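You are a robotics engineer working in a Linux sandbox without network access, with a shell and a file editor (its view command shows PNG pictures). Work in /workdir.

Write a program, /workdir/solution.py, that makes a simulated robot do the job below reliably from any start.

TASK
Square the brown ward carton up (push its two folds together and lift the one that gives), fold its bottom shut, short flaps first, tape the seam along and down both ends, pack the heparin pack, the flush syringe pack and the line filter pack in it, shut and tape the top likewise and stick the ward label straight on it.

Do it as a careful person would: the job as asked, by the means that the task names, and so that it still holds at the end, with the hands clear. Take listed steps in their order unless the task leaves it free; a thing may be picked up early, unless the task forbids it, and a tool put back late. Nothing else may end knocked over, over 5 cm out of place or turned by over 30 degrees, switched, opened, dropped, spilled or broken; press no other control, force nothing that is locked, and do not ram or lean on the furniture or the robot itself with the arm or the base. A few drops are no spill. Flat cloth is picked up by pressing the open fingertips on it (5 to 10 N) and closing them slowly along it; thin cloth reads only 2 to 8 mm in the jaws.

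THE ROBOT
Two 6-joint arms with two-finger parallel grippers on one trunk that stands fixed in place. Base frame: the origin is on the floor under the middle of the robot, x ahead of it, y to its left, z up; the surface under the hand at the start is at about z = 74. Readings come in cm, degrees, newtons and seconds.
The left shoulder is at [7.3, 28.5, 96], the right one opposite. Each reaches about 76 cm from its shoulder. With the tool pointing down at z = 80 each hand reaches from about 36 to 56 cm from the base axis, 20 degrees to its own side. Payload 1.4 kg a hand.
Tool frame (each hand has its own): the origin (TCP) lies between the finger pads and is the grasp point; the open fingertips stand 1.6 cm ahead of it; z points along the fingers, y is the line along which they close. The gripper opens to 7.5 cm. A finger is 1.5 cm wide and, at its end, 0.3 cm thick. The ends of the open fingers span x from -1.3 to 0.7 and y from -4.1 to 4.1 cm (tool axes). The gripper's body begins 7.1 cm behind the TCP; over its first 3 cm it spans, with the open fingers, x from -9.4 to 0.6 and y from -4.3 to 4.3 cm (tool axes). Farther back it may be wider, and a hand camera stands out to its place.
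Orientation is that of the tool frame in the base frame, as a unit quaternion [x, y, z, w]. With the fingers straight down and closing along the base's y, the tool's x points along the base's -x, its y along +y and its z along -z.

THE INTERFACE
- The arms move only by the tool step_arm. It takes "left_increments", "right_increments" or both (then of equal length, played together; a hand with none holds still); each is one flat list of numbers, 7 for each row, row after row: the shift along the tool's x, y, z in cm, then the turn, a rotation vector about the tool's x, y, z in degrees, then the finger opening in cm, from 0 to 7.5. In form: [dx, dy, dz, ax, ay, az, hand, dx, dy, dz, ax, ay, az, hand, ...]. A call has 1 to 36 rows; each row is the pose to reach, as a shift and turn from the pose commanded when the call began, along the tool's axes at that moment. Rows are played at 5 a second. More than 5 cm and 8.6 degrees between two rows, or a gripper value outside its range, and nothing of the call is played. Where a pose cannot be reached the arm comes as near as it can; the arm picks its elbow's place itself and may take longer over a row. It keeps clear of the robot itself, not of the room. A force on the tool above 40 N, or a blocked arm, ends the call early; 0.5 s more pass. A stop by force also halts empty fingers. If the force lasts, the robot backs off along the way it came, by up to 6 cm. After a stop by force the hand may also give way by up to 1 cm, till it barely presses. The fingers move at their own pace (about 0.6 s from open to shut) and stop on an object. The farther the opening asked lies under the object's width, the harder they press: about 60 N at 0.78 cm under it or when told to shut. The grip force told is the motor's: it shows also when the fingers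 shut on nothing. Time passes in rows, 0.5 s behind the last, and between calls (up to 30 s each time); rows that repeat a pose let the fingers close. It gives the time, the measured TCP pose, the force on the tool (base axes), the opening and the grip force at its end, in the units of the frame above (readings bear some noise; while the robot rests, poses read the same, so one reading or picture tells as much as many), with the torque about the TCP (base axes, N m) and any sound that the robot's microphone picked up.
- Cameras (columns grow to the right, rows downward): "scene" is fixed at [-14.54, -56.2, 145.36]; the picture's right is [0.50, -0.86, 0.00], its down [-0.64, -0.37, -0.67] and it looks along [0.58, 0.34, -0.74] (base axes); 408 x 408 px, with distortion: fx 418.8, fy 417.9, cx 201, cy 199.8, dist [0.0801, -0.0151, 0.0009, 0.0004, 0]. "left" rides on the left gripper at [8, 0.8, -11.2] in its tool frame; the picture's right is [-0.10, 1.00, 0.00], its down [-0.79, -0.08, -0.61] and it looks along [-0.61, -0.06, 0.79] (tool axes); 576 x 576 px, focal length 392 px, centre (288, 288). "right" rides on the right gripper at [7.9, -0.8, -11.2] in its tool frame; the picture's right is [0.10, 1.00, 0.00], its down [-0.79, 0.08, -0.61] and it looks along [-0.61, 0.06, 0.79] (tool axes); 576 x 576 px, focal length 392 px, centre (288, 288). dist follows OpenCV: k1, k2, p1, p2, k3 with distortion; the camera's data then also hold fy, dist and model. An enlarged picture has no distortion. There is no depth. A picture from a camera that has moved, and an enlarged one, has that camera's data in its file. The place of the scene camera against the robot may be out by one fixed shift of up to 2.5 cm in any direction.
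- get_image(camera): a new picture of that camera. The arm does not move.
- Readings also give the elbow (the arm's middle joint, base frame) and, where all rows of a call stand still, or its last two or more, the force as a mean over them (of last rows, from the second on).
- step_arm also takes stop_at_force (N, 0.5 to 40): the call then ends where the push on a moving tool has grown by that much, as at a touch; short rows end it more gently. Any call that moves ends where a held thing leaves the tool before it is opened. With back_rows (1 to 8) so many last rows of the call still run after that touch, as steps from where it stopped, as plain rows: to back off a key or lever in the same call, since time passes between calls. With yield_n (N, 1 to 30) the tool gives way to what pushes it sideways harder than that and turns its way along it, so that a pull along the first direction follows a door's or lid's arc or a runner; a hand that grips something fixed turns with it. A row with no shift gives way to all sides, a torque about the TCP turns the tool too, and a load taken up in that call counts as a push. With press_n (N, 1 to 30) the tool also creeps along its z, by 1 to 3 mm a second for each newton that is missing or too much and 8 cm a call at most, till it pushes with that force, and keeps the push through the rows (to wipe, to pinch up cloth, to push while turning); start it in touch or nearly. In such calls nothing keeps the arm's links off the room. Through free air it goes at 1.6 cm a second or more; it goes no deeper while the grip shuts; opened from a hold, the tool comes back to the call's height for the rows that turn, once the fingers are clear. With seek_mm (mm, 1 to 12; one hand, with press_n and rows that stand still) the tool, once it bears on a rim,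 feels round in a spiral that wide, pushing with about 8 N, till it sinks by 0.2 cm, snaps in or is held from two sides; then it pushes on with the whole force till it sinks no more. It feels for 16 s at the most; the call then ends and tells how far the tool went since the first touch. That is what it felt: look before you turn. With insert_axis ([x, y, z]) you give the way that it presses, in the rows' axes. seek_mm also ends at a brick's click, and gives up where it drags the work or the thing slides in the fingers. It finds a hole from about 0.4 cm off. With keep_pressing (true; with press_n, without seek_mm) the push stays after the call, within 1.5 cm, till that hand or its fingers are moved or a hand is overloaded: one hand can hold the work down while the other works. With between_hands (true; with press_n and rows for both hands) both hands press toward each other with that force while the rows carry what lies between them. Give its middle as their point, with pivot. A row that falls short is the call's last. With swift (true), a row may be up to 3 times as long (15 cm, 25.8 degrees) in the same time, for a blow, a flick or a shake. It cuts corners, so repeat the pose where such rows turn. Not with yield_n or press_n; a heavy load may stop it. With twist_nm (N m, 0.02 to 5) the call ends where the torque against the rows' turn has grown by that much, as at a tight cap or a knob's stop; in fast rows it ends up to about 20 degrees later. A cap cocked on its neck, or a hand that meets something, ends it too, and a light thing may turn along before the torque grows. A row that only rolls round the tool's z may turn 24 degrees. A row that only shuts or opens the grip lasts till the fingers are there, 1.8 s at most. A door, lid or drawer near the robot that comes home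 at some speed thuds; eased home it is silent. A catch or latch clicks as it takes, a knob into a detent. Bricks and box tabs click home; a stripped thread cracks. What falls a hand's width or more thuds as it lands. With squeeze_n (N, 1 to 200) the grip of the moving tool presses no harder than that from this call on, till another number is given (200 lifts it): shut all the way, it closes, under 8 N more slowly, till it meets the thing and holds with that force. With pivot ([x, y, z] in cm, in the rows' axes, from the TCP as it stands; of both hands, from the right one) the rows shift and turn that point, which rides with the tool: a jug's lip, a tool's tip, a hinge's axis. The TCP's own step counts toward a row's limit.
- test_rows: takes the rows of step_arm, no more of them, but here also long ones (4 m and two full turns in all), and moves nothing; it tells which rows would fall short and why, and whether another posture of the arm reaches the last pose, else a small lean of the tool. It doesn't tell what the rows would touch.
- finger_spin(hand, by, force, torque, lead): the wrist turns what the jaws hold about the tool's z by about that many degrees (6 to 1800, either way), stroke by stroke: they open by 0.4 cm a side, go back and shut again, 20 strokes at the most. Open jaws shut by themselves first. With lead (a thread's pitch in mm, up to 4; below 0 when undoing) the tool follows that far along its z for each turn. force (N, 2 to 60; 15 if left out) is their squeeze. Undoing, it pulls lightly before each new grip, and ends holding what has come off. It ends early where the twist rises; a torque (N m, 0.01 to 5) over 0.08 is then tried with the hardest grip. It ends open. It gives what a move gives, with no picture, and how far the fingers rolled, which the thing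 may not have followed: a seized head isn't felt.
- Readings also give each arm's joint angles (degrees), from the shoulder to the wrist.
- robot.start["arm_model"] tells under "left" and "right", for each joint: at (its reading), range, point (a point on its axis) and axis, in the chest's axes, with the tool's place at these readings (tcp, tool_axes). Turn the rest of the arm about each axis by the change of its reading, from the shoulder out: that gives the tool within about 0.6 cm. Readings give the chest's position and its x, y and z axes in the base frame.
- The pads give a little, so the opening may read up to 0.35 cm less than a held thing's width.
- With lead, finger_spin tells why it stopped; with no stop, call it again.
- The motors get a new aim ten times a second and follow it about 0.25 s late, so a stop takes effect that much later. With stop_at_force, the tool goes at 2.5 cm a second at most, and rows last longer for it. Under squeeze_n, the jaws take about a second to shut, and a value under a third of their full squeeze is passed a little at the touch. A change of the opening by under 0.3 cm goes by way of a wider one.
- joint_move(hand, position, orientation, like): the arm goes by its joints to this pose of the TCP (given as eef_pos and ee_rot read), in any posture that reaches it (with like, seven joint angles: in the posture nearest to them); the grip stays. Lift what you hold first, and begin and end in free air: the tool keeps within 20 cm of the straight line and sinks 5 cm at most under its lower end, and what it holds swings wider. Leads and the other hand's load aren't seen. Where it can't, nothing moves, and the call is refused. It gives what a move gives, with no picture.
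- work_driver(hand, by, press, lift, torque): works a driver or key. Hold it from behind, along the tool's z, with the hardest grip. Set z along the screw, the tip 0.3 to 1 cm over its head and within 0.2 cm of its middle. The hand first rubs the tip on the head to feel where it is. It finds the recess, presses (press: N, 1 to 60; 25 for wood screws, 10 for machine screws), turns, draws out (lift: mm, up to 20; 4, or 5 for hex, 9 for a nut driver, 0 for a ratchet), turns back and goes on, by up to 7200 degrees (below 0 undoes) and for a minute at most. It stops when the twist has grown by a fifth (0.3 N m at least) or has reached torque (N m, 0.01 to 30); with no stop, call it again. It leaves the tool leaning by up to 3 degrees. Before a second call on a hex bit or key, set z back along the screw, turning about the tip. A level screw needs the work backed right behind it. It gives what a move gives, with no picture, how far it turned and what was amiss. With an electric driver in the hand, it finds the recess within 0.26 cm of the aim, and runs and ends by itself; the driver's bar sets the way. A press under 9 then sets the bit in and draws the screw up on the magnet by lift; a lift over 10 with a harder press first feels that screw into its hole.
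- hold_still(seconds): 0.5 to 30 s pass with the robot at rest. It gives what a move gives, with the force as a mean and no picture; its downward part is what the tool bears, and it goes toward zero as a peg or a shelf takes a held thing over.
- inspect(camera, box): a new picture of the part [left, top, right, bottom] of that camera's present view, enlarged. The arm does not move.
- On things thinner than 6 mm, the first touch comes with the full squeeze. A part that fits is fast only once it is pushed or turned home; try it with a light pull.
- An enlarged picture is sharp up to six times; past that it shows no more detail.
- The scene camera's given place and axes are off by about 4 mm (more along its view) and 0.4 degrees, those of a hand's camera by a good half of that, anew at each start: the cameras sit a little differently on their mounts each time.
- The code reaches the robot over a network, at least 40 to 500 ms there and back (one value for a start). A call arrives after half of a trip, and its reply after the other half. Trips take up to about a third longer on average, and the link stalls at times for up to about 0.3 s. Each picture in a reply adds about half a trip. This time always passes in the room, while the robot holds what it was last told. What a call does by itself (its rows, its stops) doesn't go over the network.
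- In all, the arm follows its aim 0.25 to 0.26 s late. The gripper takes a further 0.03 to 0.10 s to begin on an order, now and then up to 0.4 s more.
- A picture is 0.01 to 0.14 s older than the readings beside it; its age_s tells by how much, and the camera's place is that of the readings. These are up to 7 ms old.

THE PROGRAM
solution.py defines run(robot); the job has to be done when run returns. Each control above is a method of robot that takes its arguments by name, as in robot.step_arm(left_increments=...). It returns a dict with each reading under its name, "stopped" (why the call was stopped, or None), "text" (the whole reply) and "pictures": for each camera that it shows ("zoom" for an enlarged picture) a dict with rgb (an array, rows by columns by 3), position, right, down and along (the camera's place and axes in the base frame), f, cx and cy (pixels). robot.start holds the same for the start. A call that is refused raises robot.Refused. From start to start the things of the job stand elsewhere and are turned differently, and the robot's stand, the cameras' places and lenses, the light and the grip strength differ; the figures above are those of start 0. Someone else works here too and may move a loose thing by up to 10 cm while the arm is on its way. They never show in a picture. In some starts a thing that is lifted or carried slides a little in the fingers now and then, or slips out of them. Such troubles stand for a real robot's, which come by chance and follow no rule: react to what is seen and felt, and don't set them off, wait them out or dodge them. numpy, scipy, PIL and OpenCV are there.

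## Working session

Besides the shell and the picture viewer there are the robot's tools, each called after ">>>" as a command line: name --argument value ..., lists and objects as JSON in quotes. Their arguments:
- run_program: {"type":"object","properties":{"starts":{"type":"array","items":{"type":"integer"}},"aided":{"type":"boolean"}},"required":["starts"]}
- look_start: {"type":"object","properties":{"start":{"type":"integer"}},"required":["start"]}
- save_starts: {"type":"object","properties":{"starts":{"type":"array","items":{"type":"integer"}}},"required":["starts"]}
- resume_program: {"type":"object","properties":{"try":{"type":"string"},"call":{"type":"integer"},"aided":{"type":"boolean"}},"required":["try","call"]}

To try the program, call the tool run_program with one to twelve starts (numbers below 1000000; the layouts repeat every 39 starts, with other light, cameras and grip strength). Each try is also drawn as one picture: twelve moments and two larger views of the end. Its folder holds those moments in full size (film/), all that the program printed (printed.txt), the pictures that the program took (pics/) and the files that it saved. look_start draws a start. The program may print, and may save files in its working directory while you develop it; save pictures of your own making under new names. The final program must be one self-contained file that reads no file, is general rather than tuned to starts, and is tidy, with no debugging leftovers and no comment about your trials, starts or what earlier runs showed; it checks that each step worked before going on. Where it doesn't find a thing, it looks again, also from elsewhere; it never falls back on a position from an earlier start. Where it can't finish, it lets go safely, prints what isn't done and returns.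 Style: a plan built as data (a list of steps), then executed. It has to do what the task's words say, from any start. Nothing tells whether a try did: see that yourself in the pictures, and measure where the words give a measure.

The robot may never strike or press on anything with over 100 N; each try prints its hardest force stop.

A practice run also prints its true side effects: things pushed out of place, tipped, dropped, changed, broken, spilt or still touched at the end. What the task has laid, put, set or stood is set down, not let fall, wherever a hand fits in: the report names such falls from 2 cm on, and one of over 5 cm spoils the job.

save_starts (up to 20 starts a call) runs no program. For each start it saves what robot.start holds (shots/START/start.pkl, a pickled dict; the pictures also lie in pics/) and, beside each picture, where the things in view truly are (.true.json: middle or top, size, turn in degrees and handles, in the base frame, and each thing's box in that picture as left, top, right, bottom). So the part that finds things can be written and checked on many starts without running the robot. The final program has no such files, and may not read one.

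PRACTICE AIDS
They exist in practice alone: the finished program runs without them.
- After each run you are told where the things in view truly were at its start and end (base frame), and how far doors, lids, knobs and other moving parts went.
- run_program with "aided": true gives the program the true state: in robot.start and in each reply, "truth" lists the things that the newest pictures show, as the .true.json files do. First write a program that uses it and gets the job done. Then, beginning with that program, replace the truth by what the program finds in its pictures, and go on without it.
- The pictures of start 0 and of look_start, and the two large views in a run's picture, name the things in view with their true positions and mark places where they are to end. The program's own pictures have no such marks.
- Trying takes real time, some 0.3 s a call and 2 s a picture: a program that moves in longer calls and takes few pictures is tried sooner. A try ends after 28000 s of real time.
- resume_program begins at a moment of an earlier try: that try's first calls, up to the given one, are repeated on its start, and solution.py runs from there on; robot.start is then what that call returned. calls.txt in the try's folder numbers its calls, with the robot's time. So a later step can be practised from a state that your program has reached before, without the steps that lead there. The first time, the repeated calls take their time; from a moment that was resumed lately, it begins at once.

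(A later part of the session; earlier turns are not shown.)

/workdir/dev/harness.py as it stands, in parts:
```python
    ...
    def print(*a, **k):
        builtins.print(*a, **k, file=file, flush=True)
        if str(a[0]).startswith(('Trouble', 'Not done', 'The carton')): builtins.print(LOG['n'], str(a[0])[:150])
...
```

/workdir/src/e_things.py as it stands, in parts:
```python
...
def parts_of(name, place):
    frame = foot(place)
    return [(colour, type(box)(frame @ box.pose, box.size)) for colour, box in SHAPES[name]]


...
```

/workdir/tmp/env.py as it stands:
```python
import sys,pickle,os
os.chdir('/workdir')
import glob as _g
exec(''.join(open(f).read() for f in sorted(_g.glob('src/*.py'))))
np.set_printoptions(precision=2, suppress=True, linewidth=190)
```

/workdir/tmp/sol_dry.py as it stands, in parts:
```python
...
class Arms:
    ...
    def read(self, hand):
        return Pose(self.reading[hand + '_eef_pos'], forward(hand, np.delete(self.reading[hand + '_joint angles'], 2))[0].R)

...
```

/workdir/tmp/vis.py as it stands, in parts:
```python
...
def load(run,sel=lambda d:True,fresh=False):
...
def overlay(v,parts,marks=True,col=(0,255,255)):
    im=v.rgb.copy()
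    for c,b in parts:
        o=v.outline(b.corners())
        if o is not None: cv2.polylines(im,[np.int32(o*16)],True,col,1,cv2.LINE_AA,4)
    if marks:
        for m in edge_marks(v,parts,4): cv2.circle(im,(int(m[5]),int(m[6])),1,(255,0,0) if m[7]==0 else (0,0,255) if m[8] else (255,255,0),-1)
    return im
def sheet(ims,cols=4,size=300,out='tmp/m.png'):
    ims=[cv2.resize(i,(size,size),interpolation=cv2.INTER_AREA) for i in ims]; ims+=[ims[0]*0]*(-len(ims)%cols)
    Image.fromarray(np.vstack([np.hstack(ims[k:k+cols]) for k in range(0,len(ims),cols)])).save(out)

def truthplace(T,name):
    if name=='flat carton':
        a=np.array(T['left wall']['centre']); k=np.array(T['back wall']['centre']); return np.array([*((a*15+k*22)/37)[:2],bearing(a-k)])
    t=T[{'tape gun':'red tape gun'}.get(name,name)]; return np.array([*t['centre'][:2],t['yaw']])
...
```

```bash
cd /workdir && awk '/== 7 /{f=1} f' runs/100_start124/log.txt | head -48 | cut -c1-220; cat src/f_scene.py
```

```text
== 7 choose_pack_site #312 1s cpu 63 
#316 carried
   carton [ 35.8 -24.5 100.2   1.8   1.3  -1.2   2.6  -0.3] 222 1.0 ('miss', array([0.2, 0.8, 1.7]), 'bbf=90 fbf=90 lbf=90 lw=88 rbf=90 rw=88')
   grip heparin pack [ 61.33  -9.25 -13.5 ] -1 20 -10 2.6
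   slide heparin pack right [64.79 -9.72] [ 55.79 -15.72] 0 room 2.1
   grip heparin pack [ 60.87  -9.92 -13.64] -1 20 -10 2.4
   slide heparin pack right [ 64.87 -10.22] [ 61.87 -11.72] 0 room 3.1
   grip heparin pack [ 60.96  -9.69 -14.54] -1 20 -10 2.9
   slide heparin pack right [ 64.6  -10.36] [ 61.6  -10.36] 0 room 3.1
   grip heparin pack [ 60.92  -9.81 -13.84] -1 20 -10 2.6
   slide heparin pack right [ 64.5  -10.19] [ 61.5  -10.19] 0 room 3.0
   grip heparin pack [ 60.9   -9.75 -13.03] -1 20 -10 2.4
   slide heparin pack right [ 64.29 -10.03] [ 61.29 -10.03] 0 room 2.9
   grip heparin pack [ 60.86  -9.68 -13.08] -1 20 -10 2.4
Trouble while trying to pack the heparin pack: the heparin pack could not be taken
TROUBLE 357 Trouble ['pack:2444', 'fetch_pack:2390']
   carton [ 35.7 -24.3 100.2   1.8   1.3  -0.9   3.2   0.3] 229 1.0 ('miss', array([0. , 1. , 1.7]), 'bbf=90 lbf=90 lw=88 rbf=90 rw=88')
   slide heparin pack right [ 64.31 -10.03] [ 61.31 -10.03] 0 room 3.0
   grip heparin pack [ 60.76  -9.7  -13.33] -1 20 -10 2.4
   slide heparin pack right [ 64.55 -10.18] [ 61.55 -10.18] 0 room 3.2
   grip heparin pack [ 60.81  -9.79 -13.24] -1 20 -10 2.3
   slide heparin pack right [ 64.29 -10.03] [ 61.29 -10.03] 0 room 3.0
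   grip heparin pack [ 60.81  -9.88 -13.36] -1 20 -10 2.3
   slide heparin pack right [ 64.36 -10.09] [ 61.36 -10.09] 0 room 3.0
   grip heparin pack [ 60.81  -9.87 -13.44] -1 20 -10 2.3
   slide heparin pack right [ 64.24 -10.02] [ 61.24 -10.02] 0 room 2.9
   grip heparin pack [ 60.79  -9.87 -13.22] -1 20 -10 2.3
   slide heparin pack right [ 64.19 -10.06] [ 61.19 -10.06] 0 room 2.9
   grip heparin pack [ 60.72  -9.91 -13.06] -1 20 -10 2.1
Trouble while trying to pack the heparin pack: the heparin pack could not be taken
TROUBLE 397 Trouble ['pack:2444', 'fetch_pack:2390']
   carton [ 35.7 -24.2 100.4   1.7   1.9  -0.9   2.8   0.3] 225 0.99 ('miss', array([0. , 1.1, 2. ]), 'bbf=90 lbf=90 lw=88 rbf=90 rw=88')
   slide heparin pack right [64.32 -9.91] [61.32 -9.91] 0 room 3.0
   grip heparin pack [ 60.74  -9.58 -12.58] -1 20 -10 2.3
   slide heparin pack right [ 64.28 -10.  ] [ 61.28 -10.  ] 0 room 3.0
   grip heparin pack [ 60.79  -9.91 -13.06] -1 20 -10 2.1
   slide heparin pack right [64.29 -9.93] [61.29 -9.93] 0 room 3.0
   grip heparin pack [ 60.68  -9.82 -12.77] -1 20 -10 2.1
   take heparin pack 0.01
   carton [ 35.7 -24.3 100.1   1.5   1.5  -0.1   2.7   0.4] 93 0.89 ('miss', array([0. , 1. , 1.6]), 'bbf=90 fbf=90 lbf=90 lw=88 rbf=90 rw=88')
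  7 [0.02 0.27 0.02]  10 [-0.09  0.23  0.01]  17 [-0.06  0.14  0.08] lowered 17 0.08 True
   packed 54 {'heparin pack': (array([ 3.7, -3.9, -8. ]), -3, 0)}
== 8 pack #451 400s cpu 96 
   slide flush syringe pack right [54.29 -2.28] [55.79 -5.28] 0 room 2.4
   touch 0.2 -0.04 5   touch 0.5 0.03 10   grip flush syringe pack [55.55 -5.17 50.82] -1 20 0 1.1
   take flush syringe pack -0.1
   carton [ 35.8 -23.8  99.9   1.9   1.1  -1.    2.7   0.4] 107 1.0 ('miss', array([-0.1,  1. ,  1.7]), 'bbf=90 fbf=90 lbf=90 lw=88 rbf=90 rw=88')
  7 [-0.13 -0.11  0.12]  10 [-0.03 -0.47  0.16]  17 [ 0.04 -0.35  0.29] lowered 17 0.29 True


# ---------------------------------------------------------------- keeping track of things

POSTS = [('right', -68, 19, 98, 98, 0), ('left', -32, 34, 106, 70, 0), ('right', -25, 21, 100, 92, 25), ('right', 15, 26, 104, 78, -25),
         ('right', 12, 32, 110, 62, 0), ('right', -55, 24, 103, 80, 0), ('left', -52, 34, 107, 70, 20), ('left', -60, 26, 102, 86, -20)]
MORE_POSTS = [('left', 0, 22, 99, 94, 0), ('left', -15, 27, 104, 76, 0), ('left', 5, 27, 104, 76, 0), ('left', -30, 26, 100, 92, 0),
              ('left', 25, 27, 104, 76, 0), ('left', -40, 42, 106, 62, 0), ('right', -90, 22, 100, 90, 0), ('right', -40, 30, 104, 76, 0),
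              ('right', 0, 40, 104, 66, 0)]


class Scene(Eyes):
    def __init__(self, robot):
        super().__init__(robot)
        self.places, self.desk, self.carton, self.other_shapes = {}, None, None, ()

    def put(self, name, place):
        """Notes where a thing lies on the table; None, if it no longer does."""
        self.places.pop(name, None)
        self.things = {key: box for key, box in self.things.items() if not key.startswith(name)}
        if place is not None:
            self.places[name] = np.array((*place.p[:2], place.yaw) if isinstance(place, Pose) else place, float)
            self.things.update({'%s %d' % (name, k): box for k, (_, box) in enumerate(parts_of(name, place))})

    def stand(self, carton):
        self.carton, self.other_shapes = carton, ()
        self.things = {key: box for key, box in self.things.items() if not key.startswith('carton')}
        if carton:
            self.things.update(carton.boxes())

    def screens(self):
        return list(self.carton.boxes().values()) if self.carton else []

    def spot(self, views, name):
        """Looks for a thing in the pictures, on this job's part of the table."""
        def allowed(point):
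            point = [point[0], point[1], TABLE]
            near = name not in self.places or np.hypot(*(self.places[name][:2] - point[:2])) < 26
            return near and self.desk.margin(point) > -2 and (name not in PACKS or self.desk.frame.local(point)[1] > self.desk.border + 15)

        if name in PACKS:
            others = [box for other, place in self.places.items() if other in (*PACKS, 'tape gun') and other != name for _, box in parts_of(other, place)]
            views = [view.without(others) for view in views]
        found = search(views, name, allowed, self.places.get(name), self.screens())
        if not found or found[1] < (0.72 if name in PACKS else 0.68):
            return None
        period = 360 if name in ('tape gun', 'ward label') else 180
        usual = self.places[name][2] if name in self.places else self.desk.yaw + 90
        return np.r_[found[0][:2], usual + wrap(found[0][2] - usual, period)]

    def refine(self, views, fresh):
        """Fits all things to the pictures, starting from these fresh places. False, if the pictures do not bear those out."""
        guess = {**self.places, **fresh}

        def model(values):
            return [part for name, place in zip(guess, values.reshape(-1, 3)) for part in parts_of(name, place)]

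        spread = [(3, 3, 10) if name in fresh else (1, 1, 3) for name in guess]
        fit = Fit(views, model, np.ravel(list(guess.values())), np.ravel(spread), self.calibration, screens=self.screens())
        places, doubts = (dict(zip(guess, numbers.reshape(-1, 3))) for numbers in (fit.values, fit.doubt))
        for name in fresh:
            others = [box for other in places if other != name for _, box in parts_of(other, places[other]) if type(box) is Box]
            count, share = agreement(views, parts_of(name, places[name]), self.screens() + others)
            if count < 12 or share < 0.45 or doubts[name][2] > 5:
                return False
        self.learn(fit)
        for name, place in places.items():
            self.put(name, place)
        return True

    def survey(self):
        self.things, views = {'what may stand on the table': Box(Pose([50, 0, 80]), (200, 200, 12))}, []
        for hand, *numbers in POSTS:
            self.travel(hand, post(hand, *numbers), 0)
            views += self.look(hand)
        more = list(MORE_POSTS)
        while not self.map_table(views):
            free = [(hand, *numbers) for hand, *numbers in more if self.gauge(hand)([post(hand, *numbers)])[0] > 1]
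            if not free:
                raise Trouble('could not find: ' + ', '.join(name for name in SHAPES if name not in self.places))
            for hand, *numbers in free[:2]:
                more.remove((hand, *numbers))
                self.travel(hand, post(hand, *numbers))
                views += self.look(hand)
        self.gun_home = self.places['tape gun']

    def map_table(self, views):
        """Finds the table and all the things in the pictures; True, if none is missing."""
        found = search(views, 'flat carton', lambda point: True)
        if not found:
            return False
        fit = Fit(views, lambda place: parts_of('flat carton', place), found[0], (5, 5, 10), self.calibration, (40, 28, 18, 10, 6, 4, 3))
        self.desk, self.places = Desk(views, fit.values), {}
        self.things.update(self.desk.boxes)
        views = [view.without(self.desk.boxes.values()) for view in views]
        self.places['flat carton'] = np.r_[fit.values[:2], self.desk.yaw + 90 + wrap(fit.values[2] - self.desk.yaw - 90, 180)]
        for name in ['tape gun', 'ward label', *PACKS, *PACKS]:
            self.places.pop(name, None)
            place = self.spot(views, name)
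            if place is not None:
                self.places[name] = place
            elif name not in PACKS:
                return False
            if name == 'tape gun':
                self.desk.border = self.desk.frame.local(carried(foot(place), BALLS[name])[:, :3])[:, 1].min() - 7
        if len(self.places) < len(SHAPES):
            return False
        self.things = {**self.desk.boxes, 'other work': Box(self.desk.frame @ Pose([60, self.desk.border - 30, 0]), (200, 60, 18))}
        return self.refine(views, dict(self.places))

    def middle(self, name):
        return foot(self.places[name]).at(Z * MARKS[name][1])

    def locate(self, name, hand, views=()):
        """Finds a thing anew: in these pictures, else by looking for it from farther and farther off. Returns how far it has moved."""
        before, views = self.places[name], list(views)
        for eye, distance in [(None, 0)] * bool(views) + [(hand, 34), (hand, 50), (OTHER[hand], 50), (hand, 62), (OTHER[hand], 62)]:
            if eye:
                if eye != hand:
                    self.rest(hand)
                with suppress(Trouble):
                    views += self.watch(eye, self.middle(name), distance + 10 * (name == 'flat carton'))
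                if eye != hand:
                    self.rest(eye)
            latest = [view.without(self.desk.boxes.values()) for view in views[-2:]]
            place = self.spot(latest, name) if latest else None
            if place is not None and self.refine(latest, {name: place}):
                return max(np.hypot(*(self.places[name] - before)[:2]), abs(self.places[name][2] - before[2]) / 6)
        raise Trouble('the %s is nowhere to be seen' % name)

    def fit_carton(self, views, carton, loose):
        """Fits a standing carton to the pictures; loose is how far its flaps may be from where they are expected."""
        guess, spread = carton.values, np.array([5, 5, 15, 1 + loose] + [0.5 + loose] * 4)
        screens = [box for name in self.places for _, box in parts_of(name, self.places[name]) if type(box) is Box]
        cover = Cover(views, ['card'], screens=screens)

        def model(values):
            return Carton(values, carton.height).parts()

        def covered(values):
            return cover.sums(model(values))[0] - 40 * (((values - guess) / spread) ** 2).sum()

        starts = guess + np.outer((0, -15, 15), np.eye(8)[2])
        _, values = max((climb(covered, start, (3, 3, 10, 0, 0, 0, 0, 0), 2) for start in starts), key=lambda pair: pair[0])
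        fit = Fit(views, model, guess, spread, self.calibration, screens=screens, start=climb(covered, values, spread / 3, 2)[1])
        print('   carton', fit.values.round(1), fit.count, round(fit.match, 2), carton_miss(fit.values))  #dev
        return fit

    def find_carton(self, *others, loose=4):
        """Looks at the standing carton with both hands, and from other places if that is not enough.

        Others are further shapes that it may have, if a flap did not go as it should. Returns the views."""
        views, self.other_shapes = [], self.other_shapes + others
        for distance, pitch in ((44, 55), (36, 75), (52, 35)):
            for hand in SIDE:
                views += self.watch(hand, self.carton.frame.at(0, 0, -1), distance, pitch)
            fits = []
            for carton in (self.carton, *self.other_shapes):
                if not fits or fits[0][0].match < 0.9:
                    fits.append((self.fit_carton(views[-4:], carton, loose), carton.height))
            fit, height = max(fits, key=lambda pair: pair[0].match)
            if fit.count > 50 and fit.match > 0.72 and max(fit.doubt[:3] / (1, 1, 2.5)) < 1:
                self.learn(fit)
                self.stand(Carton(fit.values, height))
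                return views
        raise Trouble('the carton is not standing where it was')
```

```bash
cd /workdir && awk '/== 14 /{f=1} f' runs/100_start119/log.txt | head -48 | cut -c1-220; cat src/m_label.py; cat tmp/vis.py
```

```text
== 14 tape #634 315s cpu 99 
   carton [ 40.8 -23.4 124.1   0.   90.   90.   90.   90. ] 290 0.95 ('miss', array([-0.7, -0.1,  0.9]), 'bbf=90 btf=90 fbf=90 ftf=90 lbf=90 ltf=90 lw=90 rtf=90 rw=90')
   label way right (20, 15, -90) (20, 15, -90) [ 0.  -2.8  0.6] 90.0 0.4 0.7
   label way right (20, 15, -90) (20, 15, -90) [0.  2.8 0.6] 90.0 0.4 1.0
   label at [  69.57  -11.17 -135.34] war[-0.5 -0.4 -0.3]
#648 label pinched 0.04 (array([-0.5, -0.9,  6. ]), -135.0, 2)
#651 label peeled 0.04 (array([-0.3,  1.3,  6.2]), -133.0, 30)
   label seen [ -0.78   2.87  90.14  40.45 -23.55 123.98] [0.25 0.12 1.88] 38 0.9 ('true', array([-0.1,  2.8,  1.1]), 92, 9, [84.9, 86.9], True)
   hold [-1.07  0.57  0.6 ] [-0.55  0.67 -0.5 ] (np.float64(1.1219842097738877), 'carton inner flap')
#664 label held ('true', array([-0.1,  2.9,  1.2]), 92, 4, [84.9, 87.0], True)
#667 label left ('true', array([3.5, 3.8, 1.1]), 88, 8, [85.0, 86.8], True)
   label seen [ -0.78   2.87  90.14  40.8  -23.42 124.43] [ 2.  2. 10.] 0 0.0 ('true', array([ 3.5,  6.3, 11.4]), 95, 94, [89.4, 102.9], True)
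   label seen [ -3.99   3.13  88.46  40.74 -23.31 124.54] [0.37 1.99 9.52] 5 0.09 ('true', array([ 4. ,  9.6, 14.7]), 78, 92, [92.8, 106.2], True)
   label seen [ -0.78   2.87  90.14  40.98 -23.39 123.96] [ 2.  2. 10.] 2 0.02 ('true', array([4. , 5.3, 5.6]), 121, 65, [85.0, 95.8], True)
Trouble while trying to stick the label on: the label has not stayed on the carton
TROUBLE 676 Trouble ['stick_label:2637']
   carton [ 40.9 -23.4 124.   -0.   84.2  86.   90.   87.4] 270 0.97 ('miss', array([-0.6, -0.1,  0.9]), 'bbf=90 btf=90 fbf=90 ftf=90 lbf=90 ltf=90 lw=90 rtf=90 rw=90')
   carton [ 40.9 -23.4 124.1  -0.1  84.1  86.   90.   87.4] 270 0.97 ('miss', array([-0.6, -0.1,  1. ]), 'bbf=90 btf=90 fbf=90 ftf=90 lbf=90 ltf=90 lw=90 rtf=90 rw=90')
   label seen [ -0.82   2.24  76.26  40.33 -23.31 123.15] [0.23 0.12 2.27] 42 0.95 ('true', array([0.2, 2. , 1.2]), 75, 9, [85.0, 87.0], True)
   label seen [  0.36   2.29  83.89  39.92 -23.92 127.01] [0.18 0.14 2.31] 34 0.69 ('true', array([0.8, 2.7, 1.2]), 85, 9, [85.0, 87.1], True)
   label seen [ -0.17   3.32  90.01  40.58 -23.68 123.47] [0.24 0.14 2.45] 33 0.77 ('true', array([0.5, 3.3, 1.2]), 90, 9, [85.0, 87.1], True)
   hold [-1.17  1.82  0.6 ] [-0.72  0.27 -0.64] (np.float64(0.7399025028595207), 'carton inner flap')
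#719 label held ('true', array([0.6, 3.2, 1.2]), 92, 16, [85.0, 87.1], True)
#722 label left ('true', array([0.6, 3.3, 0.2]), 91, 0, [85.0, 85.1], True)
   label seen [  0.6    3.06  90.95  40.95 -23.57 124.08] [0.15 0.07 0.98] 71 1.0 ('true', array([0.6, 3.3, 0.2]), 91, 0, [85.0, 85.1], True)
   label seen [  0.55   3.11  91.29  43.88 -22.73 124.72] [0.2  0.09 1.26] 62 1.0 ('true', array([0.7, 3.2, 0.2]), 91, 0, [85.0, 85.0], True)
== 15 stick_label #738 364s cpu 121 
   take tape gun 0.09
== 16 return_gun #754 24s cpu 123 
== 17 rest #755 2s cpu 123 
The carton is packed, taped and labelled.


# ---------------------------------------------------------------- the label; its frame has y along it, away from the end that is pinched

LABEL, LID = 'ward label', 0.6
PAPER = SHAPES[LABEL][1][1]
DROOPING = np.array([(x, y, -0.55 * (y + 5), 1) for x in (-3, 0, 3) for y in (-1, 1.5, 4)])
# Its places on the carton's top, each with a cost: lengthwise, beside the seam.
LABEL_SPOTS = [(abs(x) * 0.2 + abs(abs(y) - 2.8) * 0.5, level(x, y, LID, yaw)) for x in (0, -1.5, 1.5) for y in (2.8, -2.8, 1.5, -1.5) for yaw in (90, -90)]
PRESSES = np.array([(1.5, 1, 0), (2.3, 0.3, 0), (1.5, 3, 0), (2.3, 2.5, 0), (0, 2, 0), (0, 4, 0)])
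SWERVE = 0.04  # pinched askew, the label turns by this share of that angle as it bends, and again as it is pressed flat
DABS = [(x, y + x / 6, 0) for y in (0.7, 2.1, 3.5, 4.8, -0.7, -2.1, -3.5, -4.8) for x in (0, 2.6, -2.6)]


def on_label(aside, pitch, roll):
    """A hand that pinches the label's free end, pointing this far off its length."""
    return placing(np.array([np.clip(aside / 20, -1.9, 1.9), -4.2, 0]), pointing(90 + aside, pitch, roll), TIP)


class Labeller(Packer):
    label_way = label_place = None

    def fed_label(self):
        return foot(self.places[LABEL]) @ PAPER.pose

    def peeling(self, grip):
        """The hand's way before the label, onto it and off the feeder with it."""
        frame, back = self.fed_label(), unit(grip.R[:, 2] * [-1, -1, 0])
        return [frame @ (grip + shift) for shift in (back * 5.5, ZERO, (0, -0.5, 2), (0, -2.5, 5), back * 3 + (0, -7, 7))]

    def laying(self, goal, aside, pitch, roll):
        """The hand's way down with the label, which trails over the carton till it lies flat, and out from under it."""
        grip = on_label(aside, pitch, roll)
        return [goal @ (grip + shift) for shift in ((0, 3, 9), (0, 2, 4), Z * 0.9, unit(grip.R[:, 2] * [-1, -1, 0]) * 2.4 + (0, -1.4, 1.2))]

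    def pressing(self, hand, grip, spot, place):
        """Where the other hand may press the label's far half down, and what this hand takes up meanwhile."""
        way = self.laying(self.carton.frame @ spot, *grip)
        return place.at(PRESSES * [-np.sign(grip[0] + 0.1), 1, 1]), np.vstack([arm_balls(hand, pose, 1.2) for pose in (way[2] + Z * 1.2, *way[2:])])

    def choose_label_way(self):
        """The hand that takes the label, its grips at the feeder and over the carton, and the label's place there."""
        results = []
        for hand in SIDE:
            away = self.resting(OTHER[hand])
            gauge = self.gauge(hand, 3, (LABEL + ' 1',), away)
            grips = [(abs(aside + 50 * SIDE[hand]) * 0.01 + abs(pitch - 15) * 0.03, (aside, pitch, roll))
                     for aside in range(-90, 91, 10) for pitch in (8, 15, 22, 30) for roll in (-90, 90)]
            grips = [(cost + 3 * max(0, 0.6 - room), grip) for cost, grip in grips
                     for room in [gauge([pose + Z * 0.3 for pose in self.peeling(on_label(*grip))], 0)[0]] if room > 0.1]
            choices = [(cost + (pitch - 15) * 0.03, (grip, (grip[0], pitch, grip[2]))) for cost, grip in grips for pitch in (15, 24, 33)]
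            for cost, spot in LABEL_SPOTS:
                score, choice, room, _ = self.best(hand, choices, lambda choice: [
                    pose + Z * 0.8 for pose in self.laying(self.carton.frame @ spot, *choice[1])[::-1]], enough=0.8, opening=1, other=away)
                results += [(score - cost, hand, choice, spot)] * int(room > 0.1)
        best = -20, None
        for score, hand, (grip, over), spot in sorted(results, key=lambda result: -result[0]):
            if score > best[0]:
                spots, taken = self.pressing(hand, over, spot, spot)
                room = self.best(OTHER[hand], self.presses(OTHER[hand], spots), lambda pose: [pose], enough=1.1, opening=0, other=taken)[2]
                best = max(best, (score - 4 * max(0, 1 - room), (hand, grip, over, spot)), key=lambda pair: pair[0])
                print('   label way', hand, grip, over, spot.p, spot.yaw, round(score, 1), round(room, 1))  #dev
        if best[1] is None:
            raise Trouble('no hand can take the label to the carton')
        return best[1]

    def peel_label(self):
        for _ in range(4):
            hand, grip, over, spot = self.choose_label_way()
            self.rest(OTHER[hand])
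            if self.locate(LABEL, hand) > 2.5:
                continue
            self.arrive(hand, self.peeling(on_label(*grip))[0], 3)
            seen = self.places[LABEL]
            if self.refine(self.look(hand), {LABEL: seen}) and np.hypot(*(self.places[LABEL] - seen)[:2]) < 2:
                break
        way = self.peeling(on_label(*grip))
        print('   label at', self.places[LABEL], check(self, LABEL))  #dev
        self.arrive(hand, way[0], 3)
        for back in np.outer((0, -0.7, -1.4), self.fed_label().R[:, 1]):
            insist(self.move, hand, way[1] + back, speed=1)
            self.settle(hand, tries=1)
            caught = self.grip(hand, 0) > 0.15
            peek(self, 'label pinched', self.width(hand), label_miss(self, hand))  #dev
            if not caught:
                break
            insist(self.grip, hand, 3)
        else:
            self.move(hand, way[0])
            raise Trouble("the fingers keep catching the feeder's lip")
        for pose in way[2:]:
            insist(self.move, hand, pose + back, speed=0.7)
        peek(self, 'label peeled', self.width(hand), label_miss(self, hand))  #dev
        return hand, over, spot

    def label_waits(self):
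        """Whether the label is still to be seen on its feeder."""
        with suppress(Trouble):
            return self.locate(LABEL, OTHER[self.label_way[0]]) >= 0
        return False

    def see_label(self, hand, guess, tilt=0):
        """Fits the carton, and the label whose pinched end is raised by this tilt, to a picture from this hand.

        Returns the label's place in the carton's frame, or None."""
        expected, height = np.r_[guess.p[:2], guess.yaw, self.carton.values], self.carton.height

        def paper(values):
            place = level(values[0], values[1], 0.25 + 5.7 * sin(tilt), values[2]) @ Pose(ZERO, turn(X * -tilt))
            return [('pale', Box(Carton(values[3:], height).frame @ place, PAPER.size))]

        def both(values):
            return paper(values) + Carton(values[3:], height).parts()

        for distance, pitch in ((30, 60), (40, 85), (24, 40)):
            views = self.watch(hand, self.carton.frame.at(guess.p), distance, pitch)
            cover = Cover(views, ['pale', 'card'])
            _, first = climb(lambda values: cover.sums(both(values)[::-1])[0], expected, (1, 1, 5, 1, 1, 3, 0, 0, 0, 0, 0), 3)
            fit = Fit(views, both, expected, (2, 2, 10, 3, 3, 8, 1, 0.5, 0.5, 0.5, 0.5), start=first)
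            count, match = agreement(views, paper(fit.values))
            print('   label seen', fit.values[:6], fit.doubt[:3], count, round(match, 2), label_on(self))  #dev
            if count >= 20 and match > 0.4:
                return level(*fit.values[:2], LID, fit.values[2])
        return None

    def lay_label(self, hand, grip, spot):
        """Trails the label onto the carton, corrects its place, and lets it go while the other hand presses it down."""
        goal = spot @ level(0, 0, 0, -SWERVE * grip[0])
        aim, self.load[hand] = goal @ level(0, 0, 0, -SWERVE * grip[0]), carried(on_label(*grip).inverse(), DROOPING)
        self.arrive(hand, self.laying(self.carton.frame @ aim, *grip)[0])
        self.load[hand] = EMPTY
        for last in (False, False, False, True):
            way = self.laying(self.carton.frame @ aim, *grip)
            insist(self.move, hand, *way[1:3], speed=0.7)
            self.settle(hand, tries=1)
            found = self.see_label(OTHER[hand], goal, 5)
            if not found and not self.setbacks:
                raise Trouble('the label did not come along to the carton')
            found = found or goal
            shift, angle = found.gap(goal)
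            if last or shift < 1.3 and angle < 2.5:
                break
            aim = found.toward(goal, 0.8) @ found.inverse() @ aim
            insist(self.move, hand, way[1], speed=1)
        spots, taken = self.pressing(hand, grip, aim, found)
        holder = self.hold_down(OTHER[hand], spots, -Z * 10, other=taken)
        peek(self, 'label held', label_on(self))  #dev
        insist(self.grip, hand, 1.2)
        insist(self.move, hand, way[3], speed=0.6)
        self.let_go(OTHER[hand], holder)
        peek(self, 'label left', label_on(self))  #dev
        self.label_place = found

    def press_label(self, frame):
        """The right hand's shut fingertips press the label down all over, from its middle toward its ends."""
        def dabs(R):
            return [placing(frame.at(spot), R, TIP) for spot in DABS]

        R = self.choose('right', postures('right', frame.p, range(-40, 41, 10), range(30, 71, 10), (-90, 0, 90), 55),
                        lambda R: [dabs(R)[k] + Z * 0.5 for k in (10, 11, -2, -1)], opening=0, skip=('carton',), enough=2)
        self.arrive('right', dabs(R)[0] + Z * 3, 0)
        way = [step for pose in dabs(R) for step in (pose + Z * 1.2, pose + Z * 0.3, *[pushing('right', pose, -Z * 9)] * 3, pose + Z * 0.6, pose + Z * 1.2)]
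        self.move('right', *way, way[-1] + Z * 6)

    def stick_label(self):
        self.find_carton(loose=0)
        if not self.label_place:
            if not self.label_way or self.label_waits():
                self.label_way = self.peel_label()
            self.lay_label(*self.label_way)
        hand = self.label_way[0]
        self.rest(OTHER[hand], hand)
        self.label_place = self.see_label('right', self.label_place)
        if self.label_place:
            self.press_label(self.carton.frame @ self.label_place)
            self.label_place = self.see_label('right', self.label_place)
        if not self.label_place:
            self.grip(hand, 0)
            raise Trouble('the label has not stayed on the carton')
        if abs(wrap(self.label_place.yaw - 90, 180)) > 8:
            raise Trouble('the label does not lie straight on the carton')
exec(open('/workdir/tmp/env.py').read())
import glob,json
from PIL import Image
def load(run,sel=lambda d:True,fresh=False):
    D=pickle.load(open(run+'/views.pkl','rb')); fs=[f for f in sorted(glob.glob(run+'/pics/*.png')) if '/000_' not in f and ('left' in f or 'right' in f)][-len(D):]
    for d,f in zip(D,fs): d['file']=f
    D=[d for d in D if sel(d)]; V=[]; tables={}; cal=Calibration()
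    for d in D:
        h=d['hand']; fs=[d['file']]
        pic=dict(d['pic'],rgb=np.array(Image.open(fs[0]).convert('RGB')))
        if not fresh: cal=Calibration(); cal.offset,cal.doubt=d['cal']; tables=d['tables']
        v=View(pic,h,Pose(*d['read']),d['width'],d['other'],cal,tables); v.rec=d; v.T=d['T']; v.cal=cal; V.append(v)
    return V
COL=dict(table=(0,160,0),card=(200,140,60),white=(255,255,255),tape=(255,200,0),red=(255,0,0),green=(0,255,200),blue=(0,0,255))
def classes(v):
    im=np.zeros(v.rgb.shape)+90*(1-v.colour['dark'][...,None])
    for k,c in COL.items(): a=v.colour[k][...,None]; im=im*(1-a)+a*np.array(c)
    im[v.open<.5]=(120,0,120); return im.astype(np.uint8)
def overlay(v,parts,marks=True,col=(0,255,255)):
    im=v.rgb.copy()
    for c,b in parts:
        o=v.outline(b.corners())
        if o is not None: cv2.polylines(im,[np.int32(o*16)],True,col,1,cv2.LINE_AA,4)
    if marks:
        for m in edge_marks(v,parts,4): cv2.circle(im,(int(m[5]),int(m[6])),1,(255,0,0) if m[7]==0 else (0,0,255) if m[8] else (255,255,0),-1)
    return im
def sheet(ims,cols=4,size=300,out='tmp/m.png'):
    ims=[cv2.resize(i,(size,size),interpolation=cv2.INTER_AREA) for i in ims]; ims+=[ims[0]*0]*(-len(ims)%cols)
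    Image.fromarray(np.vstack([np.hstack(ims[k:k+cols]) for k in range(0,len(ims),cols)])).save(out)

def truthplace(T,name):
    if name=='flat carton':
        a=np.array(T['left wall']['centre']); k=np.array(T['back wall']['centre']); return np.array([*((a*15+k*22)/37)[:2],bearing(a-k)])
    t=T[{'tape gun':'red tape gun'}.get(name,name)]; return np.array([*t['centre'][:2],t['yaw']])
def miss(T,name,p):
    try: d=np.array(p)-truthplace(T,name)
    except KeyError: return None
    d[2]=wrap(d[2],360 if name in('tape gun','ward label') else 180); return d.round(1)
```

```bash
cd /workdir && cat tmp/env.py; cat > tmp/q1.py <<'E'
exec(open('tmp/vis.py').read())
V=load('runs/100_start124',lambda d:318<d['n']<345)
ims=[]
for v in V:
    t=v.T['heparin pack']; pl=v.rec['job'][0]['heparin pack']
    print(v.rec['n'],v.hand if hasattr(v,'hand') else '',t['centre'],t['yaw'],pl, v.cal.offset.round(1))
    ims.append(overlay(v,parts_of('heparin pack',truthplace(v.T,'heparin pack')),False))
sheet(ims[:6],3,450)
E
python3 tmp/q1.py; cat src/d_vision.py
```

```text
import sys,pickle,os
os.chdir('/workdir')
import glob as _g
exec(''.join(open(f).read() for f in sorted(_g.glob('src/*.py'))))
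np.set_printoptions(precision=2, suppress=True, linewidth=190)
320 right [60.5, -10.8, 76.1] -15.0 [ 61.33  -9.25 -13.5 ] [-0.1 -0.   0.3  0.6  1.  -4.1  0.1 -0.1  0.1  0.1 -0.  -0.  -0.1  0.   0.  -0.6 -0.4 -0.3 -0.7 -3.5 -2.9 -0.1 -0.1 -0.1  0.1  0.1 -0.1 -0.   0.1  0.1]
324 right [60.5, -10.8, 76.1] -15.0 [ 61.33  -9.25 -13.5 ] [-0.1 -0.   0.3  0.6  1.  -4.1  0.1 -0.1  0.1  0.1 -0.  -0.  -0.1  0.   0.  -0.6 -0.4 -0.3 -0.6 -3.6 -2.9 -0.1 -0.1 -0.1  0.1  0.1 -0.1 -0.   0.1  0.1]
327 right [60.5, -10.8, 76.1] -15.0 [64.79 -9.72 -7.26] [-0.1 -0.   0.3  0.6  1.  -4.1  0.1 -0.1  0.1  0.1 -0.  -0.  -0.1  0.   0.  -0.6 -0.6 -0.2 -0.6 -3.7 -2.8 -0.1 -0.1 -0.1  0.   0.1 -0.1 -0.1  0.1  0.1]
331 right [60.5, -10.8, 76.1] -15.0 [ 60.87  -9.92 -13.64] [-0.1 -0.   0.3  0.7  1.  -4.1  0.1 -0.1  0.1  0.1 -0.  -0.  -0.1  0.   0.  -0.7 -0.3 -0.2 -0.7 -3.8 -2.9 -0.1 -0.1 -0.1  0.   0.2 -0.1 -0.1  0.   0.1]
334 right [60.5, -10.8, 76.1] -15.0 [ 64.87 -10.22 -14.3 ] [-0.1 -0.   0.3  0.7  1.  -4.1  0.1 -0.1  0.1  0.1 -0.  -0.  -0.1  0.   0.  -0.7 -0.4 -0.2 -0.7 -4.  -3.  -0.  -0.1 -0.1  0.   0.2 -0.1 -0.1  0.   0.1]
338 right [60.5, -10.8, 76.1] -15.0 [ 60.96  -9.69 -14.54] [-0.1 -0.   0.3  0.6  1.  -4.1  0.1 -0.1  0.1  0.1 -0.  -0.  -0.1  0.   0.  -0.9 -0.3 -0.2 -0.6 -4.  -3.  -0.  -0.1 -0.1  0.   0.2 -0.1 -0.1  0.   0.1]
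341 right [60.5, -10.8, 76.1] -15.0 [ 64.6  -10.36 -13.95] [-0.1 -0.   0.3  0.7  1.  -4.1  0.1 -0.1  0.1  0.1 -0.  -0.  -0.1  0.   0.  -0.8 -0.3 -0.2 -0.6 -4.  -3.1 -0.  -0.1 -0.1  0.   0.2 -0.1 -0.1  0.   0.1]


# ---------------------------------------------------------------- pictures

def ramp(value, low, high):
    return np.clip((value - low) / (high - low), 0, 1)


def sample(image, pixels, outside=0.0):
    pixels = np.asarray(pixels, np.float32)
    return cv2.remap(image, pixels[..., 0], pixels[..., 1], cv2.INTER_LINEAR, borderValue=outside)


class View:
    """A hand camera's picture, split by colour. The hand truly stands a little off its reading: self.error tells how."""

    def __init__(self, picture, hand, read, width, other_balls, calibration, tables):
        self.hand, self.tool, self.rgb = hand, calibration.true(hand, read), picture['rgb']
        given = Pose(picture['position'], np.column_stack([picture[k] for k in ('right', 'down', 'along')]))
        self.camera = self.tool @ calibration.mount(hand, read.inverse() @ given)
        self.focal, self.centre = picture['f'], np.array([picture['cx'], picture['cy']])
        self.eye, self.error, self.offset = self.camera, np.zeros(6), calibration.offset.copy()
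        self.slopes = calibration.slopes(hand, self.tool, self.camera)
        red, green, blue = cv2.split(np.log(cv2.GaussianBlur(self.rgb.astype(np.float32), (0, 0), 0.8) + 1))
        warm, cool, light = red - green, blue - green, (red + green + blue) / 3
        greenish = (warm + cool < -0.12) & (warm < 0) & (cool > -0.3) & (light > 3.8)
        if greenish.sum() > 4000 or hand not in tables:
            tables.setdefault(hand, []).append([np.median(part[greenish]) if greenish.any() else usual
                                                for part, usual in ((warm, -0.12), (cool, -0.09), (light, 4.7))])
        table = np.median(tables[hand], axis=0).astype(np.float32)
        warm, cool, self.light = warm - table[0], cool - table[1], light - table[2]
        self.orange, lit = warm - cool, ramp(self.light, -1.25, -0.95)
        self.colour = {
            'table': ramp(np.hypot(warm, cool), 0.13, 0.07) * lit,
            'card': ramp(warm, 0.17, 0.27) * ramp(cool + 0.1 * warm, -0.11, -0.19) * ramp(warm + cool, 0.45, 0.33) * lit,
            'tape': ramp(self.orange, 0.8, 0.95) * ramp(cool, -0.25, -0.35) * ramp(self.light, -2.3, -2),
            'red': ramp(warm + cool, 0.42, 0.6) * lit,
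            'green': ramp(warm + cool, -0.2, -0.4) * ramp(cool, 0, -0.1) * lit,
            'blue': ramp(cool - warm, 0.25, 0.45) * ramp(cool, 0.15, 0.25) * lit,
            'white': ramp(np.hypot(warm - 0.17, cool - 0.05), 0.17, 0.11) * ramp(self.light, -0.3, -0.1),
            'pale': ramp(self.orange, 0.45, 0.3) * ramp(self.light, -1.0, -0.7),
            'dark': 1 - ramp(self.light, -0.85, -0.6)}
        self.colour['pack'] = (1 - self.colour['table']) * (1 - self.colour['card']) * ramp(self.light, -0.85, -0.6)
        self.colour['steel'] = 0.5 - 0.5 * np.maximum(self.colour['tape'], self.colour['red'])
        plain = self.colour['table'] + self.colour['card'] + self.colour['tape'] + self.colour['red'] < 0.5
        robot = (self.paint([box.corners() for box in TRUNK.values()]) | self.blot(other_balls[-10:], 1.5)) & plain
        robot |= self.blot(other_balls[:-10], 1.5) & plain & (self.light < -0.15)
        fingers = self.blot(arm_balls(hand, self.tool, width)[:20], 1.3) & (self.light < -0.7)
        fingers[430:, 40:540] = 1
        robot = cv2.morphologyEx(robot | fingers, cv2.MORPH_OPEN, np.ones((3, 3)))
        self.open = 1 - cv2.dilate(robot, np.ones((5, 5))).astype(np.float32)

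    def blot(self, balls, margin):
        """The pixels that look at these balls, grown by a margin."""
        places, (rows, columns) = self.camera.local(balls[:, :3]), self.light.shape
        rays = np.insert((np.dstack(np.mgrid[2:rows:4, 2:columns:4][::-1]) - self.centre) / self.focal, 2, 1, axis=-1)
        distances = np.linalg.norm(places, axis=1)
        angles = np.arcsin(np.minimum((balls[:, 3] + margin) / distances, 0.9)) + 0.025
        hits = rays @ places.T > np.linalg.norm(rays, axis=-1, keepdims=True) * distances * np.cos(angles)
        return cv2.resize(np.uint8(hits.any(axis=-1)), (columns, rows), interpolation=cv2.INTER_NEAREST)

    def true(self, pose, error=None):
        """Where something that rides on the hand truly is."""
        error = self.error if error is None else error
        return pose.turned(error[:3], self.tool.p) + error[3:]

    def adjust(self, error):
        self.error = np.array(error)
        self.eye = self.true(self.camera)

    def project(self, points, error=None):
        local = (self.eye if error is None else self.true(self.camera, error)).local(points)
        return self.centre + self.focal * local[..., :2] / np.maximum(local[..., 2:], 1)

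    def ground(self, pixels, height):
        """Where the rays through these pixels meet a level plane."""
        rays = np.insert((np.asarray(pixels, float) - self.centre) / self.focal, 2, 1, axis=-1) @ self.eye.R.T
        return self.eye.p + rays * ((height - self.eye.p[2]) / np.minimum(rays[..., 2:], -0.05))

    def outline(self, corners):
        """The outline of a convex body in the picture, cut off in front of the lens."""
        local = self.eye.local(corners)
        front, behind = local[local[:, 2] > 2], local[local[:, 2] <= 2]
        if len(behind) and len(front):
            share = (front[:, None, 2:] - 2) / (front[:, None, 2:] - behind[None, :, 2:])
            front = np.vstack([front, (front[:, None] + (behind[None] - front[:, None]) * share).reshape(-1, 3)])
        return cv2.convexHull(np.float32(self.centre + self.focal * front[:, :2] / front[:, 2:]))[:, 0] if len(front) else None

    def paint(self, bodies, scale=1, inks=None):
        canvas = np.zeros((self.rgb.shape[0] // scale, self.rgb.shape[1] // scale), np.uint8)
        for k, outline in enumerate(map(self.outline, bodies)):
            if outline is not None:
                cv2.fillConvexPoly(canvas, np.int32((outline + 0.5) * 16 / scale - 8), inks[k] if inks else 1, shift=4)
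        return canvas

    def evidence(self, colour, scale, screens=()):
        """For each pixel of a smaller picture, how much it speaks for (+1) or against (-1) this colour."""
        size = self.rgb.shape[1] // scale, self.rgb.shape[0] // scale
        evidence = cv2.resize((2 * self.colour[colour] - 1) * self.open, size, interpolation=cv2.INTER_AREA)
        return np.where(self.paint([box.corners() for box in screens], scale), np.maximum(evidence, 0), evidence)

    def beside(self, boxes):
        """The same view with all pixels of these boxes taken out."""
        view = copy(self)
        view.open = self.open * (1 - cv2.dilate(self.paint([box.corners() for box in boxes]), np.ones((15, 15))))
        return view

    def without(self, boxes):
        """The same view with the pale pixels of these boxes taken out."""
        view, pale = copy(self), cv2.dilate(np.uint8(self.colour['pack'] > 0.5), np.ones((3, 3)))
        view.open = self.open * (1 - self.paint([box.corners() for box in boxes]) * pale)
        return view


def agreement(views, parts, screens=()):
    """How many points of the parts' outline the pictures bear out, and their share of those in view."""
    marks = np.vstack([edge_marks(view, parts, 3, screens) for view in views])
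    found = marks[marks[:, 8] == 0, 7] > 0
    return found.sum(), found.sum() / max(1, len(found))


def edge_marks(view, parts, reach, screens=()):
    """Points on the visible edges of the (colour, box) parts, and where the picture has the edge, up to 'reach' pixels off.

    Gives rows of: two corner numbers, the share between them, the edge's normal, the place found and a weight."""
    eye, corners = view.eye, [box.corners() for _, box in parts]
    covered = {colour: view.paint([c for c, part in zip(corners, parts) if part[0] == colour]).astype(np.float32) for colour, _ in parts}
    steps, marks, first = np.arange(-reach - 3, reach + 4), [], 0
    for (colour, box), points in zip(parts, corners):
        first += len(points)
        depth, pixels = eye.local(points)[:, 2], view.project(points)
        if depth.min() < 1.5:
            continue
        hull = cv2.convexHull(np.float32(pixels), returnPoints=False)[:, 0]
        rows = [(i, j, (k + 0.5) / count) for i, j in zip(hull, np.roll(hull, -1))
                for count in [min(60, int(np.linalg.norm(pixels[i] - pixels[j]) / 7 + 0.4))] for k in range(count)]
        if not rows:
            continue
        rows = np.array(rows)
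        i, j, share = rows[:, 0].astype(int), rows[:, 1].astype(int), rows[:, 2:]
        spots = points[i] + (points[j] - points[i]) * share
        place, along = view.project(spots), pixels[j] - pixels[i]
        normal = along[:, ::-1] * [1, -1] / np.linalg.norm(along, axis=1)[:, None]
        normal *= np.sign(((place - pixels.mean(axis=0)) * normal).sum(axis=1))[:, None]
        line = place[:, None] + normal[:, None] * steps[None, :, None]
        clear = sample(view.open, line) > 0.9
        seen = clear[:, reach:reach + 7].all(axis=1)
        for other in [part[1] for part in parts if part[1] is not box and type(part[1]) is Box] + list(screens):
            seen &= ~other.hides(eye.p, spots)
        inner = sample(covered[colour], line[:, reach + 6:reach + 7])[:, 0] > 0.5
        profile = np.where(inner[:, None], sample(view.light, line) * 5, sample(view.colour[colour], line))
        fall = sum(profile[:, 3 - k:len(steps) - 3 - k] - profile[:, 3 + k:len(steps) - 3 + k] for k in (1, 2, 3)) / 3
        fall = np.where(inner[:, None], np.minimum(np.abs(fall), 0.5) + 0.05 * np.abs(fall), fall)
        fall *= clear[:, :-6] & clear[:, 6:]
        best = np.argmax(fall * (1 - 0.3 * (steps[3:-3] / reach) ** 2), axis=1)
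        weight = (fall.max(axis=1) > 0.3) * np.where(inner, 0.4 * (reach < 9), 1)
        found = place + normal * (best - reach)[:, None]
        marks.append(np.column_stack([i + first - len(points), j + first - len(points), share, normal, found, weight, inner])[seen])
    return np.vstack(marks) if marks else np.zeros((0, 9))


class Fit:
    """Fits the numbers of a model so that its edges lie on those of the pictures; with a calibration, also the views' errors."""

    def __init__(self, views, model, guess, spread, calibration=None, reaches=(14, 9, 6, 4, 3), screens=(), start=None):
        self.views, self.model, count = views, model, len(guess)
        state = np.concatenate([guess if start is None else start] + [view.error for view in views]).astype(float)
        prior, firmness = np.array(guess, float), np.diag(np.array(spread, float) ** -2)
        if calibration:
            links = np.vstack([view.slopes for view in views])
            doubt = calibration.doubt + np.diag(calibration.DRIFT ** 2)
            expected = np.concatenate([view.slopes @ (calibration.offset - view.offset) for view in views])
            scatter = links @ doubt @ links.T + np.diag(np.tile(calibration.EACH_VIEW, len(views)) ** 2)
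            prior, firmness = np.r_[prior, expected], block_diag(firmness, np.linalg.inv(scatter))
        free = len(prior)
        for reach in reaches:
            parts = model(state[:count])
            marks = [edge_marks(view, parts, reach, screens) for view in views]
            weight = np.vstack(marks)[:, 7]
            miss = self.misses(state, marks)
            slopes = np.column_stack([(self.misses(state + step, marks) - miss) / 0.01 for step in np.eye(len(state))[:free] * 0.01])
            for _ in range(4):
                trust = weight / (1 + (miss / (0.4 * reach)) ** 2) ** 1.5 / 16
                curvature = slopes.T * trust @ slopes + firmness
                state[:free] -= np.linalg.solve(curvature, slopes.T * trust @ miss + firmness @ (state[:free] - prior))
                miss = self.misses(state, marks)
            for view, error in zip(views, state[count:].reshape(-1, 6)):
                view.adjust(error)
        left = np.linalg.inv(curvature)
        self.values, self.doubt = state[:count], np.sqrt(np.diag(left))[:count]
        self.count, self.match = agreement(views, model(self.values), screens)
        if calibration:
            gain = doubt @ links.T @ np.linalg.inv(scatter)
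            self.learned = calibration.offset + gain @ (state[count:] - expected), doubt - gain @ (scatter - left[count:, count:]) @ gain.T

    def misses(self, state, marks):
        count = len(state) - 6 * len(self.views)
        corners, misses = np.vstack([box.corners() for _, box in self.model(state[:count])]), []
        for view, error, rows in zip(self.views, state[count:].reshape(-1, 6), marks):
            one, two = corners[rows[:, 0].astype(int)], corners[rows[:, 1].astype(int)]
            misses.append(((view.project(one + (two - one) * rows[:, 2:3], error) - rows[:, 5:7]) * rows[:, 3:5]).sum(axis=1))
        return np.concatenate(misses)


def climb(score, start, steps, rounds=5):
    """A pattern search for the highest score."""
    here, steps = np.array(start, float), np.array(steps, float)
    best = score(here)
    for _ in range(rounds):
        for _ in range(12):
            before = here
            for step in np.diag(steps)[steps > 0]:
                for trial in (here + step, here - step):
                    value = score(trial)
                    if value > best:
                        here, best = trial, value
                        break
            if here is before:
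                break
            value = score(2 * here - before)
            if value > best:
                here, best = 2 * here - before, value
        steps = steps / 2
    return best, here


LENS, SIGHT = np.array([8, 0, -11.2]), unit([-0.25, 0, 1])


class Eyes(Mover):
    def __init__(self, robot):
        super().__init__(robot)
        self.tables = {}

    def look(self, *hands):
        return [View(self.call('get_image', camera=hand)['pictures'][hand], hand, self.read(hand), self.width(hand),
                     arm_balls(OTHER[hand], self.pose(OTHER[hand]), self.width(OTHER[hand])), self.calibration, self.tables)
                for hand in hands]

    def learn(self, fit):
        self.calibration.offset, self.calibration.doubt = fit.learned
        for hand in SIDE:
            self.take_stock(hand)

    def watch(self, hand, target, distance=32, pitch=70, opening=None, facing=ZERO):
        """Takes a picture with the target well in view; if it faces one way, from that side."""
        def poses(choice):
            return [placing(target, choice[0], LENS + SIGHT * choice[1])]

        rolls = range(-105, 106, 15) if facing.any() else range(-60, 61, 30)
        choices = [(cost + abs(more) * 0.06 + 8 * facing @ R @ SIGHT, (R, distance + more)) for more in (-10, -5, 0, 5, 10, 18)
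                   for cost, R in postures(hand, target, range(-30, 31, 15), range(30, 91, 10), rolls, pitch)]
        self.travel(hand, *poses(self.choose(hand, choices, poses, enough=3, opening=opening)), opening)
        return self.look(hand)
```

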